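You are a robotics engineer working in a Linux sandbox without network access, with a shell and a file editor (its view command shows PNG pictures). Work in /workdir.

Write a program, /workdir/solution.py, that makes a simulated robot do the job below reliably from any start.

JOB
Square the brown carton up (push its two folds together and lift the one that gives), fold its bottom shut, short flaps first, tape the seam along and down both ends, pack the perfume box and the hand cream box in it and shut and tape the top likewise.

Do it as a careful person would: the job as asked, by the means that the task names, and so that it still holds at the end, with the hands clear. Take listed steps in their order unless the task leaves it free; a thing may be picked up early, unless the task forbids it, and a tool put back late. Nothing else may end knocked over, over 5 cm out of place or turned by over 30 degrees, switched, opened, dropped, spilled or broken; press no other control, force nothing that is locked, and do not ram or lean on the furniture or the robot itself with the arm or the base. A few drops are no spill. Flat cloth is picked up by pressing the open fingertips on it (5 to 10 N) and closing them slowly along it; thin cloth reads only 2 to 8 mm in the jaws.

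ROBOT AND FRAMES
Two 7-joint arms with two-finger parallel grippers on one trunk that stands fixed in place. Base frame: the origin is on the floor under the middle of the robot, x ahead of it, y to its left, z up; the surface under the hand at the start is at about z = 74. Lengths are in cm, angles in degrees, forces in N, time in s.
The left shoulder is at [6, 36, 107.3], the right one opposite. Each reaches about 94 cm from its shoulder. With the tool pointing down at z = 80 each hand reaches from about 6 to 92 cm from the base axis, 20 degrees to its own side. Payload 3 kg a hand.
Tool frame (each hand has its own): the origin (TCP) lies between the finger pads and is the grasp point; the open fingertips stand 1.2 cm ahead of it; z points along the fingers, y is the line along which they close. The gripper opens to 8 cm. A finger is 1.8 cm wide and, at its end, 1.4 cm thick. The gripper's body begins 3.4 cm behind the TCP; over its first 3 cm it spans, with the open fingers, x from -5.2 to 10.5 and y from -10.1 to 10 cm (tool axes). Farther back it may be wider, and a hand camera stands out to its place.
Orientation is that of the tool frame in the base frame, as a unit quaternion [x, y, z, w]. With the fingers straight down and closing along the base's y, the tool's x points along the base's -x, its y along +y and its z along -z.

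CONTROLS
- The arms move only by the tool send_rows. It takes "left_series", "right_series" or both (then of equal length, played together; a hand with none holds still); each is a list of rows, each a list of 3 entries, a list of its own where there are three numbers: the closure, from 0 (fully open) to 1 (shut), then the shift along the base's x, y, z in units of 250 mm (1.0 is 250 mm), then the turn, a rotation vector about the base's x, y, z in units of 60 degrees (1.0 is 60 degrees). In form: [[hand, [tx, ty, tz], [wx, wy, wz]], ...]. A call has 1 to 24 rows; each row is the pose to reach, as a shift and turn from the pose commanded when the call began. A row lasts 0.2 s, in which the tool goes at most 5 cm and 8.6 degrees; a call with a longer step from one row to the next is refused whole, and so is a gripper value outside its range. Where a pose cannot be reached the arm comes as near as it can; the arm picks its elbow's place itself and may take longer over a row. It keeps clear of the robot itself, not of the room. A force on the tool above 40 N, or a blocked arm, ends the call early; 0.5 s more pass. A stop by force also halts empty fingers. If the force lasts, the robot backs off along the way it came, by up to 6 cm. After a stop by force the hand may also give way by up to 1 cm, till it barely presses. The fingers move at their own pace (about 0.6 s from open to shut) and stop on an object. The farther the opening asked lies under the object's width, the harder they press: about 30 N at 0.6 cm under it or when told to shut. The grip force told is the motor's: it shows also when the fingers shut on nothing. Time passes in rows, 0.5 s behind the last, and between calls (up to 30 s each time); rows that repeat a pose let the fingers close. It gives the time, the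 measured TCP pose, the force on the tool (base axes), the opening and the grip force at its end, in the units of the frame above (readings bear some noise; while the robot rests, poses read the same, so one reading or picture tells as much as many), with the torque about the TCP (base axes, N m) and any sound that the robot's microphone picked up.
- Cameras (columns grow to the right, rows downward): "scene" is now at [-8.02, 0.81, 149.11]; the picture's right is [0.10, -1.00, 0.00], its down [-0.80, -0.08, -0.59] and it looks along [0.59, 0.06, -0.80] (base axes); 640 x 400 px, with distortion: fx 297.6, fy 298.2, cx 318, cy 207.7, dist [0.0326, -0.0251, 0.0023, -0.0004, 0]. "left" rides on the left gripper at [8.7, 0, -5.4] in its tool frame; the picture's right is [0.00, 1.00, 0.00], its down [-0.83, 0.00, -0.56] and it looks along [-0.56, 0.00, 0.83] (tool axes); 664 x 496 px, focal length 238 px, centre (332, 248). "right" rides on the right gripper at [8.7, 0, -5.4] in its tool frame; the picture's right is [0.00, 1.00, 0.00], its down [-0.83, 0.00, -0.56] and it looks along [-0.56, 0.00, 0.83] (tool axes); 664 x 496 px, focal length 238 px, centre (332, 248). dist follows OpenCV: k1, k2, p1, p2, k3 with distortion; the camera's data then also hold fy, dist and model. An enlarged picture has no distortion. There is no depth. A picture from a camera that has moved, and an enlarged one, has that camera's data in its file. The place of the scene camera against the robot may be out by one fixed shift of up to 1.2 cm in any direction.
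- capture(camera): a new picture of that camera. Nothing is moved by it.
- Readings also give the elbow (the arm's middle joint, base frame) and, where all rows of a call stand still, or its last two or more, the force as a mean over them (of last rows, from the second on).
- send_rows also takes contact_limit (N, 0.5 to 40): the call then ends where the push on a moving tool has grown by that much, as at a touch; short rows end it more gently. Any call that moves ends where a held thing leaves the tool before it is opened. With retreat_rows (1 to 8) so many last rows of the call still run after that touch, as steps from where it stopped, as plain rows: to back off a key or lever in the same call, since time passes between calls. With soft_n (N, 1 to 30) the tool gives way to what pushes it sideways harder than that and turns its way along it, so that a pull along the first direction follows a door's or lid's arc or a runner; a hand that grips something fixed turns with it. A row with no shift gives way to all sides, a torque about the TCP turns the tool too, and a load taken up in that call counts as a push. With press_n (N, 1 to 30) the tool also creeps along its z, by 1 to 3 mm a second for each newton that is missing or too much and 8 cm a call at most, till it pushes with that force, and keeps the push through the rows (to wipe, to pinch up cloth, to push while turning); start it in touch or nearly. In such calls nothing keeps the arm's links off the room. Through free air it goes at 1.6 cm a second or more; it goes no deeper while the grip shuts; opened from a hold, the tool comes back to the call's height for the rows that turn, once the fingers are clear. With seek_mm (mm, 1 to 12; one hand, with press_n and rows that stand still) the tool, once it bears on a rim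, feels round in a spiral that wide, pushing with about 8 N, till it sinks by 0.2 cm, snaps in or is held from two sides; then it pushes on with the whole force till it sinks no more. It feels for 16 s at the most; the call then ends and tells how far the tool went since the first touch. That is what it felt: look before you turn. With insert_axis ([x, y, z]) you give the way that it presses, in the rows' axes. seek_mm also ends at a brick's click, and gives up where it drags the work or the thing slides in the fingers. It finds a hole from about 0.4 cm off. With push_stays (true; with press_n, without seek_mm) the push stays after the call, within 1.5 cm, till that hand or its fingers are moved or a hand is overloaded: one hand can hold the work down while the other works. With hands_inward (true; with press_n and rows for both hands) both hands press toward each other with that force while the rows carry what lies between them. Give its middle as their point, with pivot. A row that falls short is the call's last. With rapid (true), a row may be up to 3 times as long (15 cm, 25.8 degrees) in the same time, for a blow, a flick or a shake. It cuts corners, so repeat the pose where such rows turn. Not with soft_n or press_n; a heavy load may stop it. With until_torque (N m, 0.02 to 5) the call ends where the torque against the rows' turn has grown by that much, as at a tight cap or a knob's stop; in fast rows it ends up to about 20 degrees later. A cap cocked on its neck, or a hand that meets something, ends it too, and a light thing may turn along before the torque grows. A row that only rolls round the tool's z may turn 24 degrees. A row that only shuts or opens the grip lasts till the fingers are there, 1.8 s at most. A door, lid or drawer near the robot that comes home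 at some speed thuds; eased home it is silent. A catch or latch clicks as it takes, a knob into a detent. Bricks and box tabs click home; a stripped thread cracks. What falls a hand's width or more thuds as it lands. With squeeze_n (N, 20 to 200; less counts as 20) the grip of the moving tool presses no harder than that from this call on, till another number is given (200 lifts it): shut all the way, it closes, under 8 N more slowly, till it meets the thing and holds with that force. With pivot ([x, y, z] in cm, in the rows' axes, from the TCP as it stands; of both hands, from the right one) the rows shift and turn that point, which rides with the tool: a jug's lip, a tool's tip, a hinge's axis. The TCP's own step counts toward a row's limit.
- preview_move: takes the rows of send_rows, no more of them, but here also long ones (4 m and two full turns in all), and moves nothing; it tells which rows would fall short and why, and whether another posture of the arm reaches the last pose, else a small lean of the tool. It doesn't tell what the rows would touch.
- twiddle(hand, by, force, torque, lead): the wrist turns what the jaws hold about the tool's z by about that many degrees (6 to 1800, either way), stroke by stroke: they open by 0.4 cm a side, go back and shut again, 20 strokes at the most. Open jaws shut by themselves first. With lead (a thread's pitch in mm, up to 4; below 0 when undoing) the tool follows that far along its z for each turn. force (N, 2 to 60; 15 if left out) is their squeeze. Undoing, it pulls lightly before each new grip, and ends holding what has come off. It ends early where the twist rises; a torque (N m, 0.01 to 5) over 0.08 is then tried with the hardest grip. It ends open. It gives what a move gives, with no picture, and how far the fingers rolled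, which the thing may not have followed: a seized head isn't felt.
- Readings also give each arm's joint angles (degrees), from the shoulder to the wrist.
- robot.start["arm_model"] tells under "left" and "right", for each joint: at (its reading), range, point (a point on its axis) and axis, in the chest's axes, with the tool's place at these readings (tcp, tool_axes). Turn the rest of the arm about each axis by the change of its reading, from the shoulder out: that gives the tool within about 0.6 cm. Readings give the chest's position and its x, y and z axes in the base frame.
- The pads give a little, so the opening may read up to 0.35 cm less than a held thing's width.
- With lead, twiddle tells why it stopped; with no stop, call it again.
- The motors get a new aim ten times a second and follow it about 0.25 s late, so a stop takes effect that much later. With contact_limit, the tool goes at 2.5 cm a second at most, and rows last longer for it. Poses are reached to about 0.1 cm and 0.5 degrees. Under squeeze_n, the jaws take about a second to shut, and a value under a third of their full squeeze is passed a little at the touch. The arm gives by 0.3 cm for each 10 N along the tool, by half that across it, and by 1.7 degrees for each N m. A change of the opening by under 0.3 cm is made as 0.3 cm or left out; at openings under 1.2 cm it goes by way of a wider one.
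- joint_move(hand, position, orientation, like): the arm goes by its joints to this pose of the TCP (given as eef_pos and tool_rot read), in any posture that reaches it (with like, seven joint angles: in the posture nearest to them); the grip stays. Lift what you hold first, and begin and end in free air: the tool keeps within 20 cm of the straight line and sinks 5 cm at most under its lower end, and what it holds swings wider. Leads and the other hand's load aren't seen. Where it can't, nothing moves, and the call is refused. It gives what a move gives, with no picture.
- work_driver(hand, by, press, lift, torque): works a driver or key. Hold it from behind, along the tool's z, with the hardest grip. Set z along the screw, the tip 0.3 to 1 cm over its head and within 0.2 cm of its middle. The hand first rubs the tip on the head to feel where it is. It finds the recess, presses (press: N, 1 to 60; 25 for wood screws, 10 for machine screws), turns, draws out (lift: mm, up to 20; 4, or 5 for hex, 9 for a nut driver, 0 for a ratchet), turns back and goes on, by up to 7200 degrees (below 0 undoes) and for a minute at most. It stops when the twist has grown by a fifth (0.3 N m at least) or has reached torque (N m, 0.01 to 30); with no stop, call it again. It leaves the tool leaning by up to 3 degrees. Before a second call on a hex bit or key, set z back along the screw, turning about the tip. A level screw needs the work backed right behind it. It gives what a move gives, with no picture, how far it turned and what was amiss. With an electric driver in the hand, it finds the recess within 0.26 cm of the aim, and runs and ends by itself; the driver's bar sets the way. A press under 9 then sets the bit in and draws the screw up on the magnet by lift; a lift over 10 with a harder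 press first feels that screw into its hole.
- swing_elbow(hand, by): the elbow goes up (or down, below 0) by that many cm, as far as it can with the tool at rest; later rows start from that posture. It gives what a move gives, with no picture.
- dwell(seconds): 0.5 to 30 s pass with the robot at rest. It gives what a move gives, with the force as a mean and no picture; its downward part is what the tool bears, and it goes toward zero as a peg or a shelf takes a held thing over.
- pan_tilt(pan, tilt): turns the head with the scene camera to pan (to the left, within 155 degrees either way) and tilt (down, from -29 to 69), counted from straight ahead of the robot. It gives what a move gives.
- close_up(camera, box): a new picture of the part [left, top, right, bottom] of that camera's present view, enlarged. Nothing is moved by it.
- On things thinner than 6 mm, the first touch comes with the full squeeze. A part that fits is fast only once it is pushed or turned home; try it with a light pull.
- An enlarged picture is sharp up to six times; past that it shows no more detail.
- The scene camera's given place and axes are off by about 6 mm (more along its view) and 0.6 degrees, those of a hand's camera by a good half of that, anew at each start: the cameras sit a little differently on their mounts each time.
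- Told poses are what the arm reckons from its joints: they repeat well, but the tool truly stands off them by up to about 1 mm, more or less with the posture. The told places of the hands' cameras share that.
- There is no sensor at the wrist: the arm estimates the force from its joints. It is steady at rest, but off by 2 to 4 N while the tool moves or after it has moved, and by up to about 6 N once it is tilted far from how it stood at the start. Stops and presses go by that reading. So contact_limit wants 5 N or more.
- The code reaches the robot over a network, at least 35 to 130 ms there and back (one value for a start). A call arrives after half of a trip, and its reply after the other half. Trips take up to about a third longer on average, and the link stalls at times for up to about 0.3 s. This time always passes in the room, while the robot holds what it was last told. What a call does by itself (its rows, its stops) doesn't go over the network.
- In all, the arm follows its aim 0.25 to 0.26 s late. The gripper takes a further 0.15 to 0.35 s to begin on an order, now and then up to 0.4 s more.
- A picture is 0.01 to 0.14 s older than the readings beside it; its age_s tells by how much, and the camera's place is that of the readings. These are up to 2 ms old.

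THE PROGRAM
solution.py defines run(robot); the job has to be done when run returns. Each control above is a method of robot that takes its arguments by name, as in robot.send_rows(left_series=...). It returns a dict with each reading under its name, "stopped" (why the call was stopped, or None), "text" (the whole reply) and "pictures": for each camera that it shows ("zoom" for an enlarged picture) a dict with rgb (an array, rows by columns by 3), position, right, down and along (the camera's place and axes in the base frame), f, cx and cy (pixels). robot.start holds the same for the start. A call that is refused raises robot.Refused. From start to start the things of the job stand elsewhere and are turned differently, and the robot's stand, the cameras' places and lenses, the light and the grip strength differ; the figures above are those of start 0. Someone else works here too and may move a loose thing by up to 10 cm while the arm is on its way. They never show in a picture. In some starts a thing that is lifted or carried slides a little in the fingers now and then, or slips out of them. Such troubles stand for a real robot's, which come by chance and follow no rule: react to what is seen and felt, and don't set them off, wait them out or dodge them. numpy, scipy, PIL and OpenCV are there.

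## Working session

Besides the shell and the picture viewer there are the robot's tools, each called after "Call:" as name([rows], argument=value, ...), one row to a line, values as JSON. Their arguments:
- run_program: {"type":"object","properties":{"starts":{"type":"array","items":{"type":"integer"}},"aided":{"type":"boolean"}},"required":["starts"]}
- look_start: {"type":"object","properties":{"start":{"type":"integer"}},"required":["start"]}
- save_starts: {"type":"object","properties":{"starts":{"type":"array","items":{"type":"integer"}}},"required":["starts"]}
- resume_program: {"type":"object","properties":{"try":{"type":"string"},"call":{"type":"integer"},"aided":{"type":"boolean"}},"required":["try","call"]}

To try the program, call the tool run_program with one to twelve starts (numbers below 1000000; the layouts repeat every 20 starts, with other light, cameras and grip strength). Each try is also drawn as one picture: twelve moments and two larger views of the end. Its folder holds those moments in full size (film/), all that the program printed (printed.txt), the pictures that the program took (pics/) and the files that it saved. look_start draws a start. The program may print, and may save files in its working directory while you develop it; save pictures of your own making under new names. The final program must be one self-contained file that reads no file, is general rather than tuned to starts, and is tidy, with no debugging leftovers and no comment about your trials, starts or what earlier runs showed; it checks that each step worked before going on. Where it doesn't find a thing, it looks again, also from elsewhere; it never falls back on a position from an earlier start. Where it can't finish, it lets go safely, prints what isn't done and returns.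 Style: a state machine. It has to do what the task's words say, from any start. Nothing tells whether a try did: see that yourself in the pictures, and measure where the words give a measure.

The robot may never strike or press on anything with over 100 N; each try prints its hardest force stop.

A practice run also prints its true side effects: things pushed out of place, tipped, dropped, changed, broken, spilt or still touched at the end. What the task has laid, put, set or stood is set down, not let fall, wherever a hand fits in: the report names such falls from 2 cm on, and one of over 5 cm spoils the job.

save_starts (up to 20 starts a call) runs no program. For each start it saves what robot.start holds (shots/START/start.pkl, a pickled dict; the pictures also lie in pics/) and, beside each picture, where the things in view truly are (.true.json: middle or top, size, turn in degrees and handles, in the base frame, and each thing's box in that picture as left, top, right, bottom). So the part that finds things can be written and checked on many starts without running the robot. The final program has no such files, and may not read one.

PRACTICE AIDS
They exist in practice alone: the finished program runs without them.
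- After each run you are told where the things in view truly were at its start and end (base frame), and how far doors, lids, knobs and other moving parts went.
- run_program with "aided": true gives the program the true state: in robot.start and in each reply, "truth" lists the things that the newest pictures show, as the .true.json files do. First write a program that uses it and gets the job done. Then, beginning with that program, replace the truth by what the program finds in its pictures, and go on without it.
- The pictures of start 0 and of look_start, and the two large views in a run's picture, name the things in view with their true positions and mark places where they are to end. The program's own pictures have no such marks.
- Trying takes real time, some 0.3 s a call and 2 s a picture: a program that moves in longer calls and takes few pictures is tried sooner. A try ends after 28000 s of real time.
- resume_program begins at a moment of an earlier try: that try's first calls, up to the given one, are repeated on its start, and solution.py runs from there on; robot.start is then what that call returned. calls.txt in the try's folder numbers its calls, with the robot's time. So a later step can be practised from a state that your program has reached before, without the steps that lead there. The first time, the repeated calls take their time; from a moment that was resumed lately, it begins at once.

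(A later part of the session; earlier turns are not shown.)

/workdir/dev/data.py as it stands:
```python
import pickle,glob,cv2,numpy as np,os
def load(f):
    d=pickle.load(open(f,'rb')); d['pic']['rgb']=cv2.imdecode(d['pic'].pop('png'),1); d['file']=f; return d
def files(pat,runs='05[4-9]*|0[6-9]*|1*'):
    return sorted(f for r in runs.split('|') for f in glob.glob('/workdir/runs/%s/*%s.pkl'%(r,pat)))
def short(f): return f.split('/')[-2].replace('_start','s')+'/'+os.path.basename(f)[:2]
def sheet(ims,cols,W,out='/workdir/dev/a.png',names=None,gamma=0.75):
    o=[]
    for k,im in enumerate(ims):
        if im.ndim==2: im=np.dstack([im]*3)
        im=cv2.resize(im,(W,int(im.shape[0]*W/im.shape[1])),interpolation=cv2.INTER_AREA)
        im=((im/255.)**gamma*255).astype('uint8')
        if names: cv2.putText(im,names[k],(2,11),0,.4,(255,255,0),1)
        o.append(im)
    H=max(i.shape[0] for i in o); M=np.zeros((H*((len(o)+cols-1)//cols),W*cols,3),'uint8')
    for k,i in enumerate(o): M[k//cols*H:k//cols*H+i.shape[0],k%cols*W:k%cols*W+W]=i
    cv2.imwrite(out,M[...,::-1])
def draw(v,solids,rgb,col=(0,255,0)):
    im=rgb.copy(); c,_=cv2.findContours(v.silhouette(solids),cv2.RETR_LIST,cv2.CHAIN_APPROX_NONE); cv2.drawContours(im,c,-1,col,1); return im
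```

View /workdir/dev/a.png

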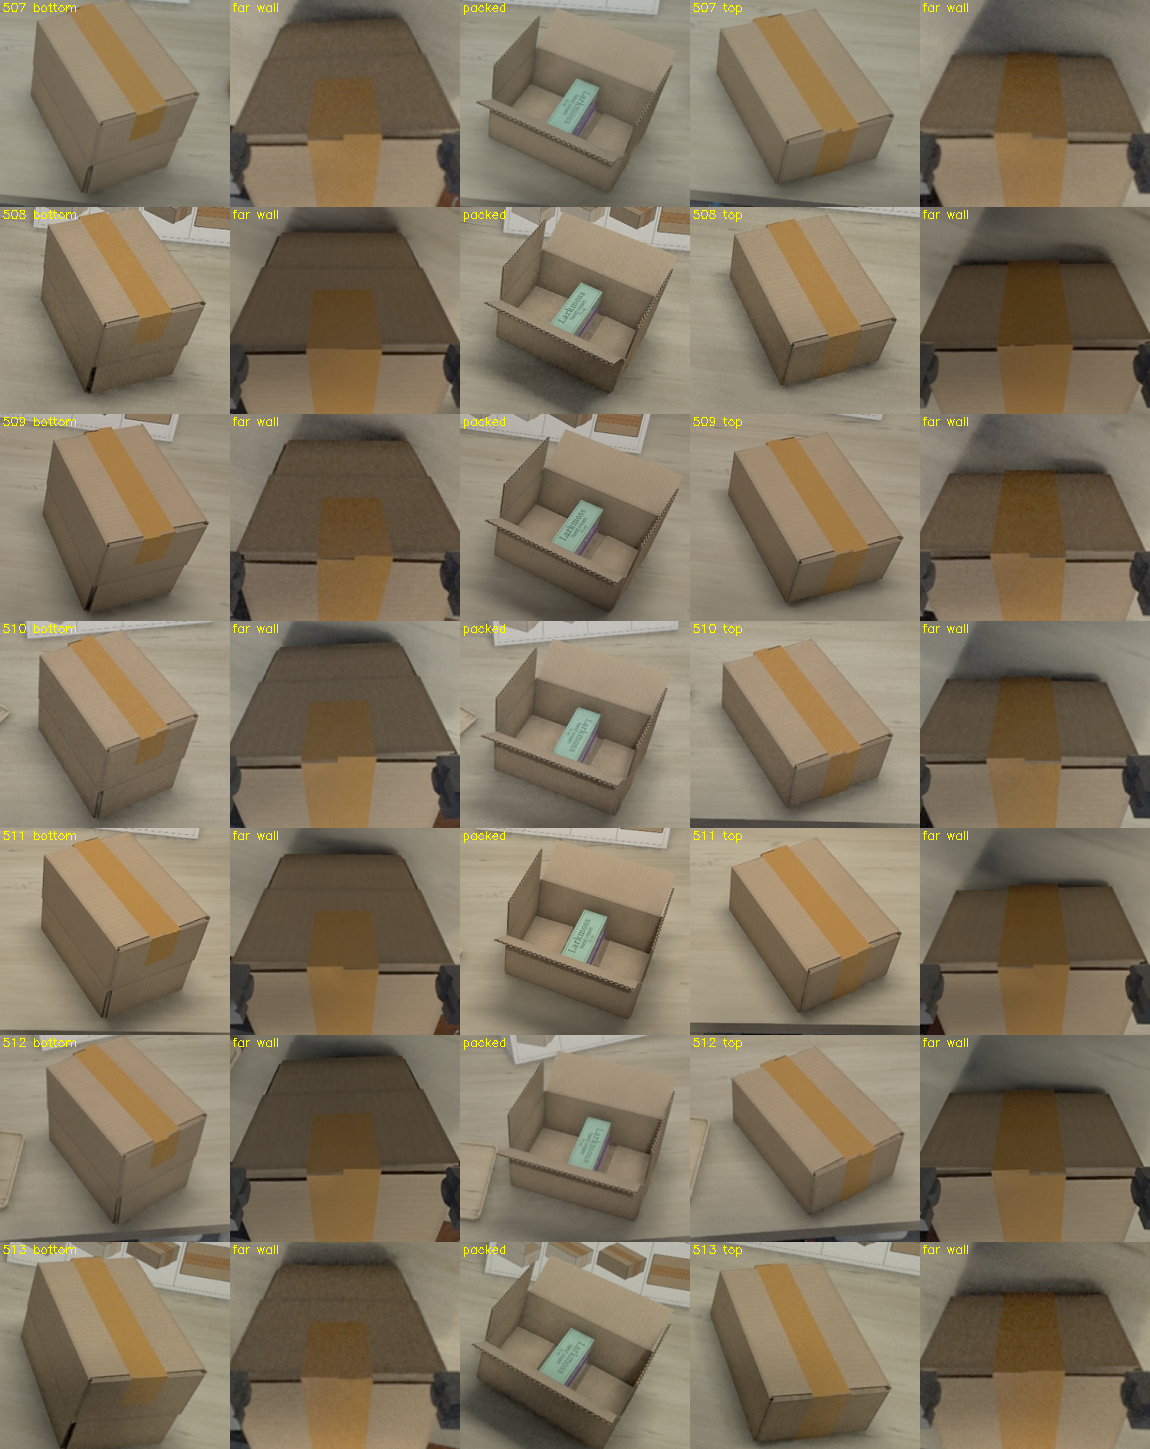

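Call:
run_program(starts=[514,515,516,517,518,519])

```text
start 514: the program ran to its end; ended at 698 s after 325 calls; force stops 0; side effects: none; picture: runs/149_start514/film.png
truly, at the start (base frame, cm): brown carton middle [52.1, -13.4, 74.2], turned -84.0 degrees; perfume box middle [64.6, 18.6, 76.4], turned 124.0 degrees; brown carton inside top [48.0, -13.9, 81.8], turned -84.0 degrees; hand cream box middle [55.0, 11.4, 76.2], turned 129.0 degrees; brown carton back top flap middle [62.4, -27.4, 75.1], turned to 0.0 degrees (shut 90.0, open 0.0); brown carton back wall middle [53.8, -28.3, 75.1], turned to 178.0 degrees (shut 90.0, open 0.0); wooden tray middle [59.8, 15.0, 74.6], turned -143.0 degrees; red tape gun middle [52.8, -47.2, 76.9], turned 16.0 degrees; brown carton back bottom flap middle [45.3, -29.3, 75.1], turned to 0.0 degrees (shut 90.0, open 0.0); brown carton front top flap middle [60.7, -12.5, 74.2], turned to 0.0 degrees (shut 90.0, open 0.0); brown carton left wall middle [51.7, -10.0, 74.8], turned to 2.0 degrees (shut 90.0, open 0.0); brown carton left top flap middle [59.9, -9.0, 74.8], turned to 0.0 degrees (shut 90.0, open 0.0); carton leaflet middle [90.8, -23.7, 87.3], turned -85.0 degrees; brown carton left bottom flap middle [43.6, -10.9, 74.8], turned to 0.0 degrees (shut 90.0, open 0.0); brown carton front bottom flap middle [43.6, -14.4, 74.2], turned to 0.0 degrees (shut 90.0, open 0.0)
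truly, at the end (base frame, cm): brown carton middle [53.2, -7.6, 79.0], turned 22.0 degrees; red tape gun middle [53.3, -46.9, 76.9], turned 17.0 degrees; brown carton left top flap middle [49.0, -17.7, 83.2], turned to 93.7 degrees (shut 90.0, open 0.0); brown carton back top flap middle [57.0, -18.5, 83.8], turned to 90.4 degrees (shut 90.0, open 0.0); brown carton left wall middle [45.4, -19.0, 79.0], turned to 92.0 degrees (shut 90.0, open 0.0); wooden tray middle [59.8, 15.0, 74.6], turned -143.0 degrees; brown carton back wall middle [58.4, -22.1, 79.0], turned to 88.0 degrees (shut 90.0, open 0.0); brown carton front top flap middle [54.6, -11.2, 83.8], turned to 90.4 degrees (shut 90.0, open 0.0)
truly, parts that move: brown carton back top flap turns from 90 (shut) to 0 (open) degrees: 0 at the start, -94.6 to 90.4 on the way, 90.4 at the end; brown carton back wall turns from 90 (shut) to 0 (open) degrees: 178 at the start, 45.7 to 178 on the way, 88 at the end; brown carton back bottom flap turns from 90 (shut) to 0 (open) degrees: 0 at the start, 0 to 90.4 on the way, 90 at the end; brown carton front top flap turns from 90 (shut) to 0 (open) degrees: 0 at the start, -93.6 to 90.4 on the way, 90.4 at the end; brown carton left wall turns from 90 (shut) to 0 (open) degrees: 2 at the start, 2 to 134.3 on the way, 92 at the end; brown carton left top flap turns from 90 (shut) to 0 (open) degrees: 0 at the start, -0.1 to 156.5 on the way, 93.7 at the end; brown carton left bottom flap turns from 90 (shut) to 0 (open) degrees: 0 at the start, 0 to 155.8 on the way, 90.3 at the end; brown carton front bottom flap turns from 90 (shut) to 0 (open) degrees: 0 at the start, 0 to 90.4 on the way, 90 at the end
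The carton is packed and taped.

start 515: the program ran to its end; ended at 705 s after 329 calls; force stops 0; side effects: none; picture: runs/149_start515/film.png
truly, at the start (base frame, cm): brown carton middle [49.0, 0.0, 74.2], turned 3.0 degrees; perfume box middle [65.0, 24.9, 76.4], turned 89.0 degrees; brown carton inside top [49.2, -4.2, 81.8], turned 3.0 degrees; hand cream box middle [53.0, 24.7, 76.2], turned 93.0 degrees; brown carton front bottom flap middle [49.4, -8.6, 74.2], turned to 0.0 degrees (shut 90.0, open 0.0); brown carton left bottom flap middle [45.9, -8.4, 74.8], turned to 0.0 degrees (shut 90.0, open 0.0); brown carton back bottom flap middle [64.4, -7.9, 75.1], turned to 0.0 degrees (shut 90.0, open 0.0); brown carton left wall middle [45.5, -0.1, 74.8], turned to 2.0 degrees (shut 90.0, open 0.0); brown carton back wall middle [64.0, 0.7, 75.1], turned to 178.0 degrees (shut 90.0, open 0.0); brown carton front top flap middle [48.6, 8.7, 74.2], turned to 0.0 degrees (shut 90.0, open 0.0); brown carton left top flap middle [45.1, 8.1, 74.8], turned to 0.0 degrees (shut 90.0, open 0.0); brown carton back top flap middle [63.6, 9.4, 75.1], turned to 0.0 degrees (shut 90.0, open 0.0); wooden tray middle [59.0, 24.8, 74.6], turned -179.0 degrees; carton leaflet middle [85.7, -20.1, 87.3], turned -97.0 degrees; red tape gun middle [44.9, -42.4, 76.9], turned -11.0 degrees
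truly, at the end (base frame, cm): brown carton middle [53.4, -1.5, 79.0], turned 21.0 degrees; red tape gun middle [45.2, -42.0, 76.9], turned -10.0 degrees; wooden tray middle [59.0, 24.8, 74.6], turned -179.0 degrees; brown carton front top flap middle [54.8, -5.1, 83.8], turned to 90.4 degrees (shut 90.0, open 0.0); brown carton left top flap middle [49.3, -11.3, 83.3], turned to 92.4 degrees (shut 90.0, open 0.0); brown carton back top flap middle [57.6, -12.3, 83.8], turned to 90.5 degrees (shut 90.0, open 0.0); brown carton left wall middle [45.7, -12.6, 79.0], turned to 89.3 degrees (shut 90.0, open 0.0); brown carton back wall middle [59.0, -15.9, 79.0], turned to 90.7 degrees (shut 90.0, open 0.0)
truly, parts that move: brown carton front bottom flap turns from 90 (shut) to 0 (open) degrees: 0 at the start, 0 to 90.6 on the way, 90.1 at the end; brown carton left bottom flap turns from 90 (shut) to 0 (open) degrees: 0 at the start, 0 to 157 on the way, 91.1 at the end; brown carton back bottom flap turns from 90 (shut) to 0 (open) degrees: 0 at the start, 0 to 90.6 on the way, 90.1 at the end; brown carton left wall turns from 90 (shut) to 0 (open) degrees: 2 at the start, 2 to 132.8 on the way, 89.3 at the end; brown carton back wall turns from 90 (shut) to 0 (open) degrees: 178 at the start, 47.2 to 178 on the way, 90.7 at the end; brown carton front top flap turns from 90 (shut) to 0 (open) degrees: 0 at the start, -94.1 to 90.4 on the way, 90.4 at the end; brown carton left top flap turns from 90 (shut) to 0 (open) degrees: 0 at the start, 0 to 154.3 on the way, 92.4 at the end; brown carton back top flap turns from 90 (shut) to 0 (open) degrees: 0 at the start, -94 to 90.5 on the way, 90.5 at the end
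The carton is packed and taped.

start 516: the program ran to its end; ended at 878 s after 399 calls; force stops 0; side effects: none; picture: runs/149_start516/film.png
truly, at the start (base frame, cm): brown carton middle [52.7, -12.6, 74.2], turned -44.0 degrees; perfume box middle [49.8, 27.6, 76.4], turned -162.0 degrees; brown carton inside top [49.8, -15.6, 81.8], turned -44.0 degrees; hand cream box middle [54.0, 16.4, 76.2], turned -157.0 degrees; brown carton back wall middle [63.5, -23.0, 75.1], turned to 178.0 degrees (shut 90.0, open 0.0); brown carton back bottom flap middle [57.5, -29.2, 75.1], turned to 0.0 degrees (shut 90.0, open 0.0); brown carton back top flap middle [69.5, -16.7, 75.1], turned to 0.0 degrees (shut 90.0, open 0.0); brown carton front bottom flap middle [46.7, -18.8, 74.2], turned to 0.0 degrees (shut 90.0, open 0.0); brown carton left wall middle [50.2, -10.1, 74.8], turned to 2.0 degrees (shut 90.0, open 0.0); brown carton left bottom flap middle [44.5, -16.1, 74.8], turned to 0.0 degrees (shut 90.0, open 0.0); brown carton front top flap middle [58.7, -6.3, 74.2], turned to 0.0 degrees (shut 90.0, open 0.0); wooden tray middle [51.9, 22.0, 74.6], turned -69.0 degrees; brown carton left top flap middle [55.9, -4.2, 74.8], turned to 0.0 degrees (shut 90.0, open 0.0); red tape gun middle [55.6, -51.2, 76.9], turned -7.0 degrees; carton leaflet middle [96.1, -16.6, 87.3], turned -93.0 degrees
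truly, at the end (base frame, cm): brown carton middle [52.0, -6.4, 79.0], turned 25.0 degrees; wooden tray middle [51.9, 22.0, 74.6], turned -69.0 degrees; red tape gun middle [56.5, -51.5, 76.9], turned -8.0 degrees; brown carton left top flap middle [48.6, -16.5, 83.1], turned to 94.6 degrees (shut 90.0, open 0.0); brown carton back top flap middle [57.0, -16.9, 83.8], turned to 90.5 degrees (shut 90.0, open 0.0); brown carton left wall middle [45.2, -18.1, 79.0], turned to 89.8 degrees (shut 90.0, open 0.0); brown carton back wall middle [58.6, -20.3, 79.0], turned to 90.2 degrees (shut 90.0, open 0.0); brown carton front top flap middle [53.7, -9.9, 83.8], turned to 90.5 degrees (shut 90.0, open 0.0)
truly, parts that move: brown carton back wall turns from 90 (shut) to 0 (open) degrees: 178 at the start, 45 to 178 on the way, 90.2 at the end; brown carton back bottom flap turns from 90 (shut) to 0 (open) degrees: 0 at the start, 0 to 90.6 on the way, 90.1 at the end; brown carton back top flap turns from 90 (shut) to 0 (open) degrees: 0 at the start, -93.4 to 90.5 on the way, 90.5 at the end; brown carton front bottom flap turns from 90 (shut) to 0 (open) degrees: 0 at the start, 0 to 90.6 on the way, 90.1 at the end; brown carton left wall turns from 90 (shut) to 0 (open) degrees: 2 at the start, 2 to 135 on the way, 89.8 at the end; brown carton left bottom flap turns from 90 (shut) to 0 (open) degrees: 0 at the start, 0 to 155.5 on the way, 90.3 at the end; brown carton front top flap turns from 90 (shut) to 0 (open) degrees: 0 at the start, -93.6 to 90.5 on the way, 90.5 at the end; brown carton left top flap turns from 90 (shut) to 0 (open) degrees: 0 at the start, 0 to 157.9 on the way, 94.6 at the end
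tape: stopped in row 5 (right hand): the held thing left the tool; the commanded pose is now the measured one
The carton is packed and taped.

start 517: the program ran to its end; ended at 721 s after 323 calls; force stops 0; side effects: none; picture: runs/149_start517/film.png
truly, at the start (base frame, cm): brown carton middle [54.5, -4.9, 74.2], turned -72.0 degrees; perfume box middle [55.3, 22.2, 76.4], turned -49.0 degrees; brown carton inside top [50.5, -6.2, 81.8], turned -72.0 degrees; hand cream box middle [64.0, 30.5, 76.2], turned -44.0 degrees; brown carton back top flap middle [67.3, -16.6, 75.1], turned to 0.0 degrees (shut 90.0, open 0.0); brown carton back wall middle [59.0, -19.2, 75.1], turned to 178.0 degrees (shut 90.0, open 0.0); brown carton back bottom flap middle [50.8, -21.8, 75.1], turned to 0.0 degrees (shut 90.0, open 0.0); brown carton front top flap middle [62.7, -2.3, 74.2], turned to 0.0 degrees (shut 90.0, open 0.0); brown carton left top flap middle [61.3, 0.9, 74.8], turned to 0.0 degrees (shut 90.0, open 0.0); brown carton left wall middle [53.4, -1.6, 74.8], turned to 2.0 degrees (shut 90.0, open 0.0); wooden tray middle [59.7, 26.4, 74.6], turned 43.0 degrees; brown carton front bottom flap middle [46.3, -7.6, 74.2], turned to 0.0 degrees (shut 90.0, open 0.0); carton leaflet middle [90.8, -17.4, 87.3], turned -95.0 degrees; brown carton left bottom flap middle [45.6, -4.1, 74.8], turned to 0.0 degrees (shut 90.0, open 0.0); red tape gun middle [49.5, -48.6, 76.9], turned -5.0 degrees
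truly, at the end (base frame, cm): brown carton middle [52.8, -4.8, 79.0], turned 25.0 degrees; red tape gun middle [49.6, -48.6, 76.9], turned -5.0 degrees; wooden tray middle [59.7, 26.4, 74.6], turned 43.0 degrees; brown carton left top flap middle [49.2, -15.2, 83.1], turned to 94.3 degrees (shut 90.0, open 0.0); brown carton back top flap middle [57.2, -15.5, 83.8], turned to 90.4 degrees (shut 90.0, open 0.0); brown carton left wall middle [45.7, -16.7, 79.0], turned to 92.1 degrees (shut 90.0, open 0.0); brown carton back wall middle [58.8, -18.9, 79.0], turned to 87.9 degrees (shut 90.0, open 0.0); brown carton front top flap middle [54.4, -8.3, 83.8], turned to 90.4 degrees (shut 90.0, open 0.0)
truly, parts that move: brown carton back top flap turns from 90 (shut) to 0 (open) degrees: 0 at the start, -95 to 90.4 on the way, 90.4 at the end; brown carton back wall turns from 90 (shut) to 0 (open) degrees: 178 at the start, 45 to 178 on the way, 87.9 at the end; brown carton back bottom flap turns from 90 (shut) to 0 (open) degrees: 0 at the start, 0 to 90.4 on the way, 90 at the end; brown carton front top flap turns from 90 (shut) to 0 (open) degrees: 0 at the start, -95.3 to 90.4 on the way, 90.4 at the end; brown carton left top flap turns from 90 (shut) to 0 (open) degrees: 0 at the start, 0 to 157.3 on the way, 94.3 at the end; brown carton left wall turns from 90 (shut) to 0 (open) degrees: 2 at the start, 2 to 135 on the way, 92.1 at the end; brown carton front bottom flap turns from 90 (shut) to 0 (open) degrees: 0 at the start, 0 to 90.5 on the way, 90 at the end; brown carton left bottom flap turns from 90 (shut) to 0 (open) degrees: 0 at the start, 0 to 155.5 on the way, 90.3 at the end
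The carton is packed and taped.

start 518: the program ran to its end; ended at 730 s after 340 calls; force stops 0; side effects: none; picture: runs/149_start518/film.png
truly, at the start (base frame, cm): brown carton middle [44.1, -16.8, 74.2], turned -107.0 degrees; perfume box middle [52.4, 25.9, 76.4], turned -126.0 degrees; brown carton inside top [40.0, -15.6, 81.8], turned -107.0 degrees; hand cream box middle [62.4, 19.3, 76.2], turned -121.0 degrees; wooden tray middle [57.4, 22.6, 74.6], turned -34.0 degrees; brown carton back top flap middle [47.9, -33.7, 75.1], turned to 0.0 degrees (shut 90.0, open 0.0); brown carton back wall middle [39.6, -31.1, 75.1], turned to 178.0 degrees (shut 90.0, open 0.0); brown carton front top flap middle [52.3, -19.4, 74.2], turned to 0.0 degrees (shut 90.0, open 0.0); brown carton left top flap middle [53.0, -15.9, 74.8], turned to 0.0 degrees (shut 90.0, open 0.0); brown carton left wall middle [45.1, -13.5, 74.8], turned to 2.0 degrees (shut 90.0, open 0.0); brown carton back bottom flap middle [31.4, -28.6, 75.1], turned to 0.0 degrees (shut 90.0, open 0.0); brown carton front bottom flap middle [35.8, -14.3, 74.2], turned to 0.0 degrees (shut 90.0, open 0.0); brown carton left bottom flap middle [37.2, -11.0, 74.8], turned to 0.0 degrees (shut 90.0, open 0.0); red tape gun middle [45.5, -54.7, 76.9], turned -17.0 degrees
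truly, at the end (base frame, cm): brown carton middle [52.2, -6.1, 79.0], turned 21.0 degrees; red tape gun middle [45.9, -54.4, 76.9], turned -17.0 degrees; wooden tray middle [57.4, 22.6, 74.6], turned -34.0 degrees; brown carton left top flap middle [48.2, -15.8, 83.2], turned to 93.2 degrees (shut 90.0, open 0.0); brown carton back top flap middle [56.7, -16.7, 83.8], turned to 90.5 degrees (shut 90.0, open 0.0); brown carton left wall middle [44.7, -17.2, 79.0], turned to 88.6 degrees (shut 90.0, open 0.0); brown carton back wall middle [58.0, -20.3, 79.0], turned to 91.4 degrees (shut 90.0, open 0.0); brown carton front top flap middle [53.5, -9.6, 83.8], turned to 90.4 degrees (shut 90.0, open 0.0)
truly, parts that move: brown carton back top flap turns from 90 (shut) to 0 (open) degrees: 0 at the start, -94 to 90.5 on the way, 90.5 at the end; brown carton back wall turns from 90 (shut) to 0 (open) degrees: 178 at the start, 45.4 to 178 on the way, 91.4 at the end; brown carton front top flap turns from 90 (shut) to 0 (open) degrees: 0 at the start, -93.9 to 90.4 on the way, 90.4 at the end; brown carton left top flap turns from 90 (shut) to 0 (open) degrees: 0 at the start, 0 to 155.5 on the way, 93.2 at the end; brown carton left wall turns from 90 (shut) to 0 (open) degrees: 2 at the start, 2 to 134.6 on the way, 88.6 at the end; brown carton back bottom flap turns from 90 (shut) to 0 (open) degrees: 0 at the start, 0 to 90.6 on the way, 90 at the end; brown carton front bottom flap turns from 90 (shut) to 0 (open) degrees: 0 at the start, 0 to 90.5 on the way, 90 at the end; brown carton left bottom flap turns from 90 (shut) to 0 (open) degrees: 0 at the start, 0 to 156.1 on the way, 90.6 at the end
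take_gun: stopped in row 6 (right hand): the held thing left the tool; the commanded pose is now the measured one
The carton is packed and taped.

start 519: the program ran to its end; ended at 797 s after 369 calls; force stops 0; side effects: none; picture: runs/149_start519/film.png
truly, at the start (base frame, cm): brown carton middle [52.6, -14.5, 74.2], turned -71.0 degrees; perfume box middle [53.5, 26.1, 76.4], turned -136.0 degrees; brown carton inside top [48.6, -15.8, 81.8], turned -71.0 degrees; hand cream box middle [62.2, 17.8, 76.2], turned -131.0 degrees; wooden tray middle [57.8, 21.9, 74.6], turned -43.0 degrees; brown carton back wall middle [57.5, -28.6, 75.1], turned to 178.0 degrees (shut 90.0, open 0.0); brown carton back bottom flap middle [49.3, -31.5, 75.1], turned to 0.0 degrees (shut 90.0, open 0.0); brown carton left wall middle [51.5, -11.1, 74.8], turned to 2.0 degrees (shut 90.0, open 0.0); brown carton front bottom flap middle [44.4, -17.3, 74.2], turned to 0.0 degrees (shut 90.0, open 0.0); brown carton left bottom flap middle [43.7, -13.8, 74.8], turned to 0.0 degrees (shut 90.0, open 0.0); brown carton back top flap middle [65.7, -25.8, 75.1], turned to 0.0 degrees (shut 90.0, open 0.0); brown carton front top flap middle [60.8, -11.6, 74.2], turned to 0.0 degrees (shut 90.0, open 0.0); brown carton left top flap middle [59.3, -8.5, 74.8], turned to 0.0 degrees (shut 90.0, open 0.0); red tape gun middle [50.8, -52.8, 76.9], turned -13.0 degrees
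truly, at the end (base frame, cm): brown carton middle [52.2, -5.1, 79.0], turned 24.0 degrees; red tape gun middle [51.3, -52.9, 76.9], turned -7.0 degrees; wooden tray middle [57.8, 22.0, 74.6], turned -43.0 degrees; brown carton left top flap middle [48.6, -15.0, 83.2], turned to 93.4 degrees (shut 90.0, open 0.0); brown carton back top flap middle [57.0, -15.6, 83.8], turned to 90.5 degrees (shut 90.0, open 0.0); brown carton left wall middle [45.1, -16.6, 79.0], turned to 88.9 degrees (shut 90.0, open 0.0); brown carton back wall middle [58.5, -19.1, 79.0], turned to 91.1 degrees (shut 90.0, open 0.0); brown carton front top flap middle [53.7, -8.6, 83.8], turned to 90.5 degrees (shut 90.0, open 0.0)
truly, parts that move: brown carton back wall turns from 90 (shut) to 0 (open) degrees: 178 at the start, 47.4 to 178 on the way, 91.1 at the end; brown carton back bottom flap turns from 90 (shut) to 0 (open) degrees: 0 at the start, 0 to 90.6 on the way, 90.1 at the end; brown carton left wall turns from 90 (shut) to 0 (open) degrees: 2 at the start, 2 to 132.6 on the way, 88.9 at the end; brown carton front bottom flap turns from 90 (shut) to 0 (open) degrees: 0 at the start, 0 to 90.5 on the way, 90.1 at the end; brown carton left bottom flap turns from 90 (shut) to 0 (open) degrees: 0 at the start, 0 to 156.5 on the way, 90.8 at the end; brown carton back top flap turns from 90 (shut) to 0 (open) degrees: 0 at the start, -94.3 to 90.5 on the way, 90.5 at the end; brown carton front top flap turns from 90 (shut) to 0 (open) degrees: 0 at the start, -93.5 to 90.5 on the way, 90.5 at the end; brown carton left top flap turns from 90 (shut) to 0 (open) degrees: 0 at the start, 0 to 155.9 on the way, 93.4 at the end
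return_gun: stopped in row 5 (right hand): the held thing left the tool; the commanded pose is now the measured one
The carton is packed and taped.
```

```bash
cd /workdir; python3 dev/proof.py '149_*'; cmp solution.py dev/final_147.py && echo same; grep -n "#" solution.py | cut -c1-150; grep -n -i "start [0-9]\|run [0-9]\|trial\|debug\|truth\|open(" solution.py
```

```text
514 ['180_right.png', '370_right.png'] 275_zoom.png
515 ['189_right.png', '373_right.png'] 282_zoom.png
516 ['191_right.png', '447_right.png'] 284_zoom.png
517 ['180_right.png', '367_right.png'] 276_zoom.png
518 ['201_right.png', '385_right.png'] 294_zoom.png
519 ['177_right.png', '415_right.png'] 271_zoom.png
same
24:# The carton. Its creases lie on the inner faces of the card.
28:OPEN_END = LONG_WALL / 2 + FLAP     # from the middle of the walls to the flaps' free edges
29:SHUT_END = LONG_WALL / 2 + 0.2      # ... and to the outside of shut flaps
33:# How the carton stands, and how far the short and the long flaps of its upper end lean inward.
34:# While it is flat or lying, short is the angle of its short walls.
39:# The goods, in the order in which they are stacked, and the tray under them.
43:# The tape gun in its own frame: x toward the nose, z along the roll's axle.
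52:TIP, PAD = 1.1, 0.85                # the fingertip's edges lie at tool z = TIP, x = +-PAD
53:WRIST = 20.7                        # ... and the wrist joint this far behind the TCP
64:# ---------------------------------------------------------------- geometry
134:# ---------------------------------------------------------------- arms
301:# ---------------------------------------------------------------- what things look like
302:# A model is a list of convex solids, each given by points in the frame of the thing's spot.
373:# Ranges of log(R / G) and log(G / B), counted from those of the bare table.
385:# ---------------------------------------------------------------- pictures
490:# ---------------------------------------------------------------- reading the table
549:# ---------------------------------------------------------------- where the hands go
551:FOLD_YAW = 245.0        # the carton's direction while its short flaps are folded and while it is packed
552:FOLD_GAP = 1.3          # how far outside the flat carton's folds the fingers come down
728:# ---------------------------------------------------------------- room on the table
896:# ---------------------------------------------------------------- looking
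1083:# ---------------------------------------------------------------- taping
1099:        self.slide = 0.0        # how much farther the gun stands out of the hand than planned
1100:        self.wall = self.NEAR   # where the near wall is felt
1194:# ---------------------------------------------------------------- the job
1256:    # ---- looking and deciding
1327:    # ---- opening the flat carton
1339:        nearer = np.clip(min(spot.x for spot in path) - 48, -4, 4)      # keeps the wrists off the shoulders
1400:    # ---- turning the carton
1479:    # ---- shutting an end
1517:    # ---- the tape gun
1626:    # ---- packing
1713:    # ---- when a step fails
```

View /workdir/dev/a.png

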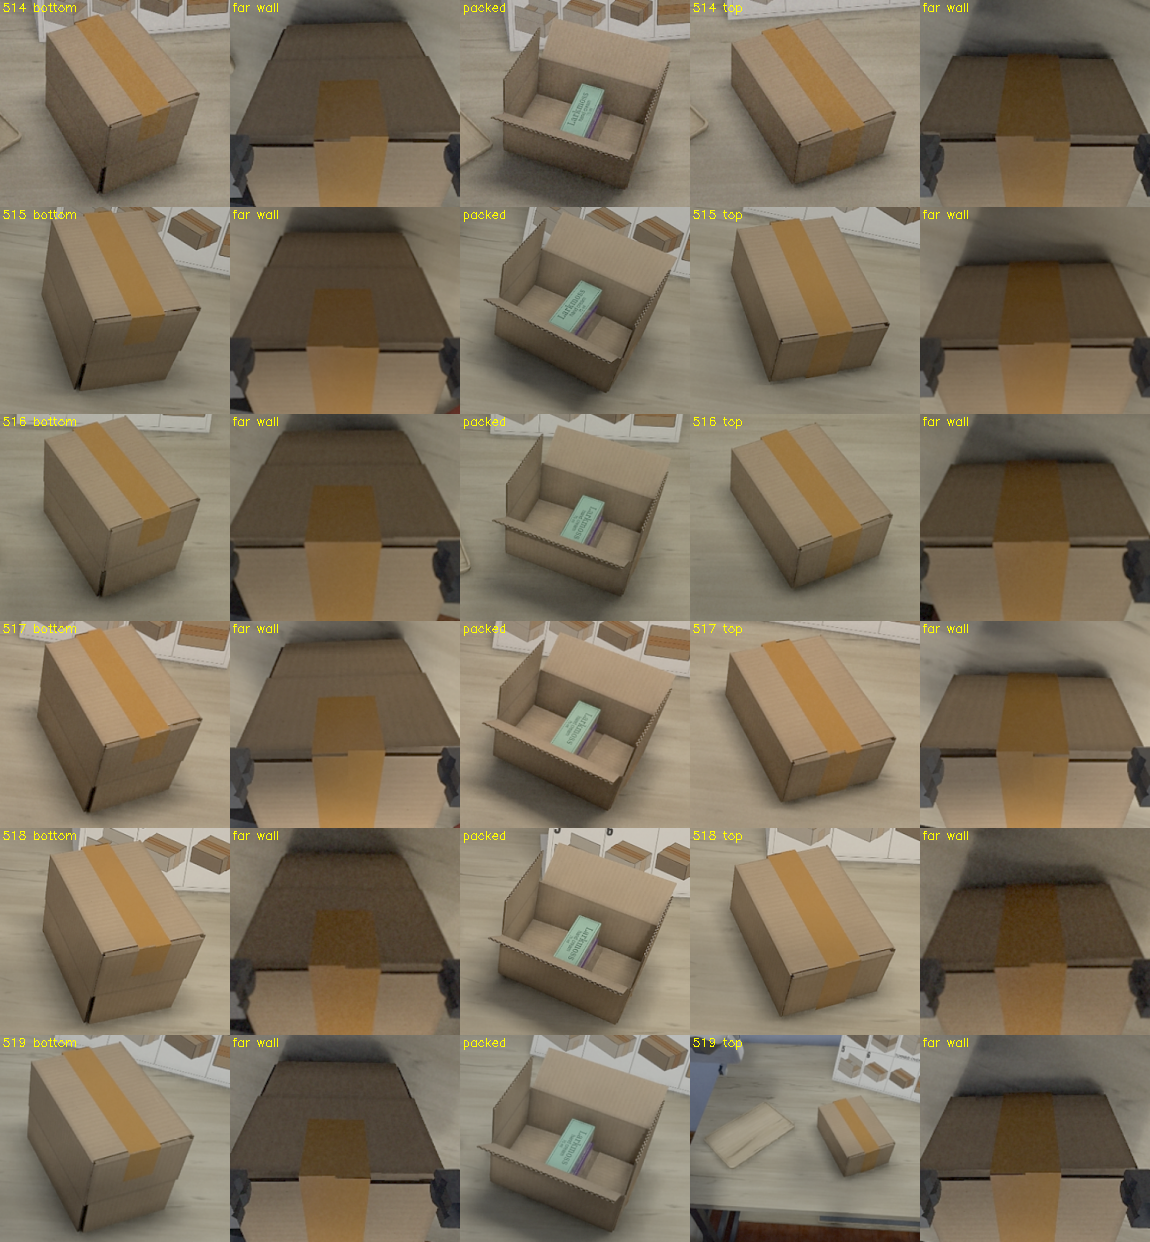

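View /workdir/runs/149_start516/film.png

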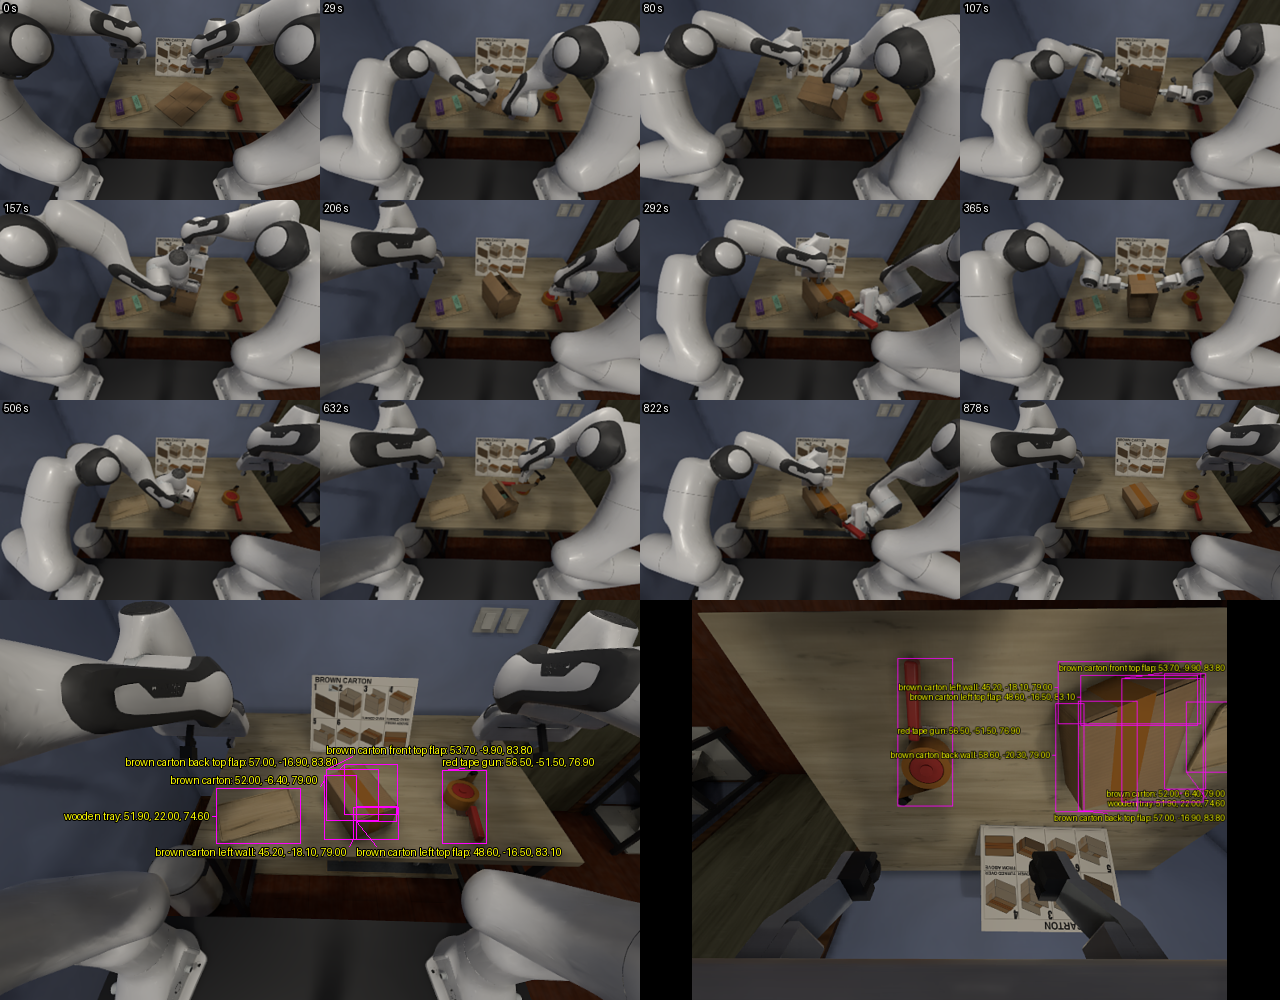

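```bash
cd /workdir; cmp solution.py dev/final_147.py && python3 -m py_compile solution.py; for d in runs/14[789]_*; do echo $d: $(grep -v "packed and taped" $d/printed.txt | cut -c1-90); done | grep ": ."
```

```text
runs/148_start509: tape: the tape gun has slid in the fingers
runs/148_start511: inspect: joint_move was refused: it found no way there; nothing moved
runs/149_start516: tape: stopped in row 5 (right hand): the held thing left the tool; the commanded pose is n
runs/149_start518: take_gun: stopped in row 6 (right hand): the held thing left the tool; the commanded pose
runs/149_start519: return_gun: stopped in row 5 (right hand): the held thing left the tool; the commanded pos
```

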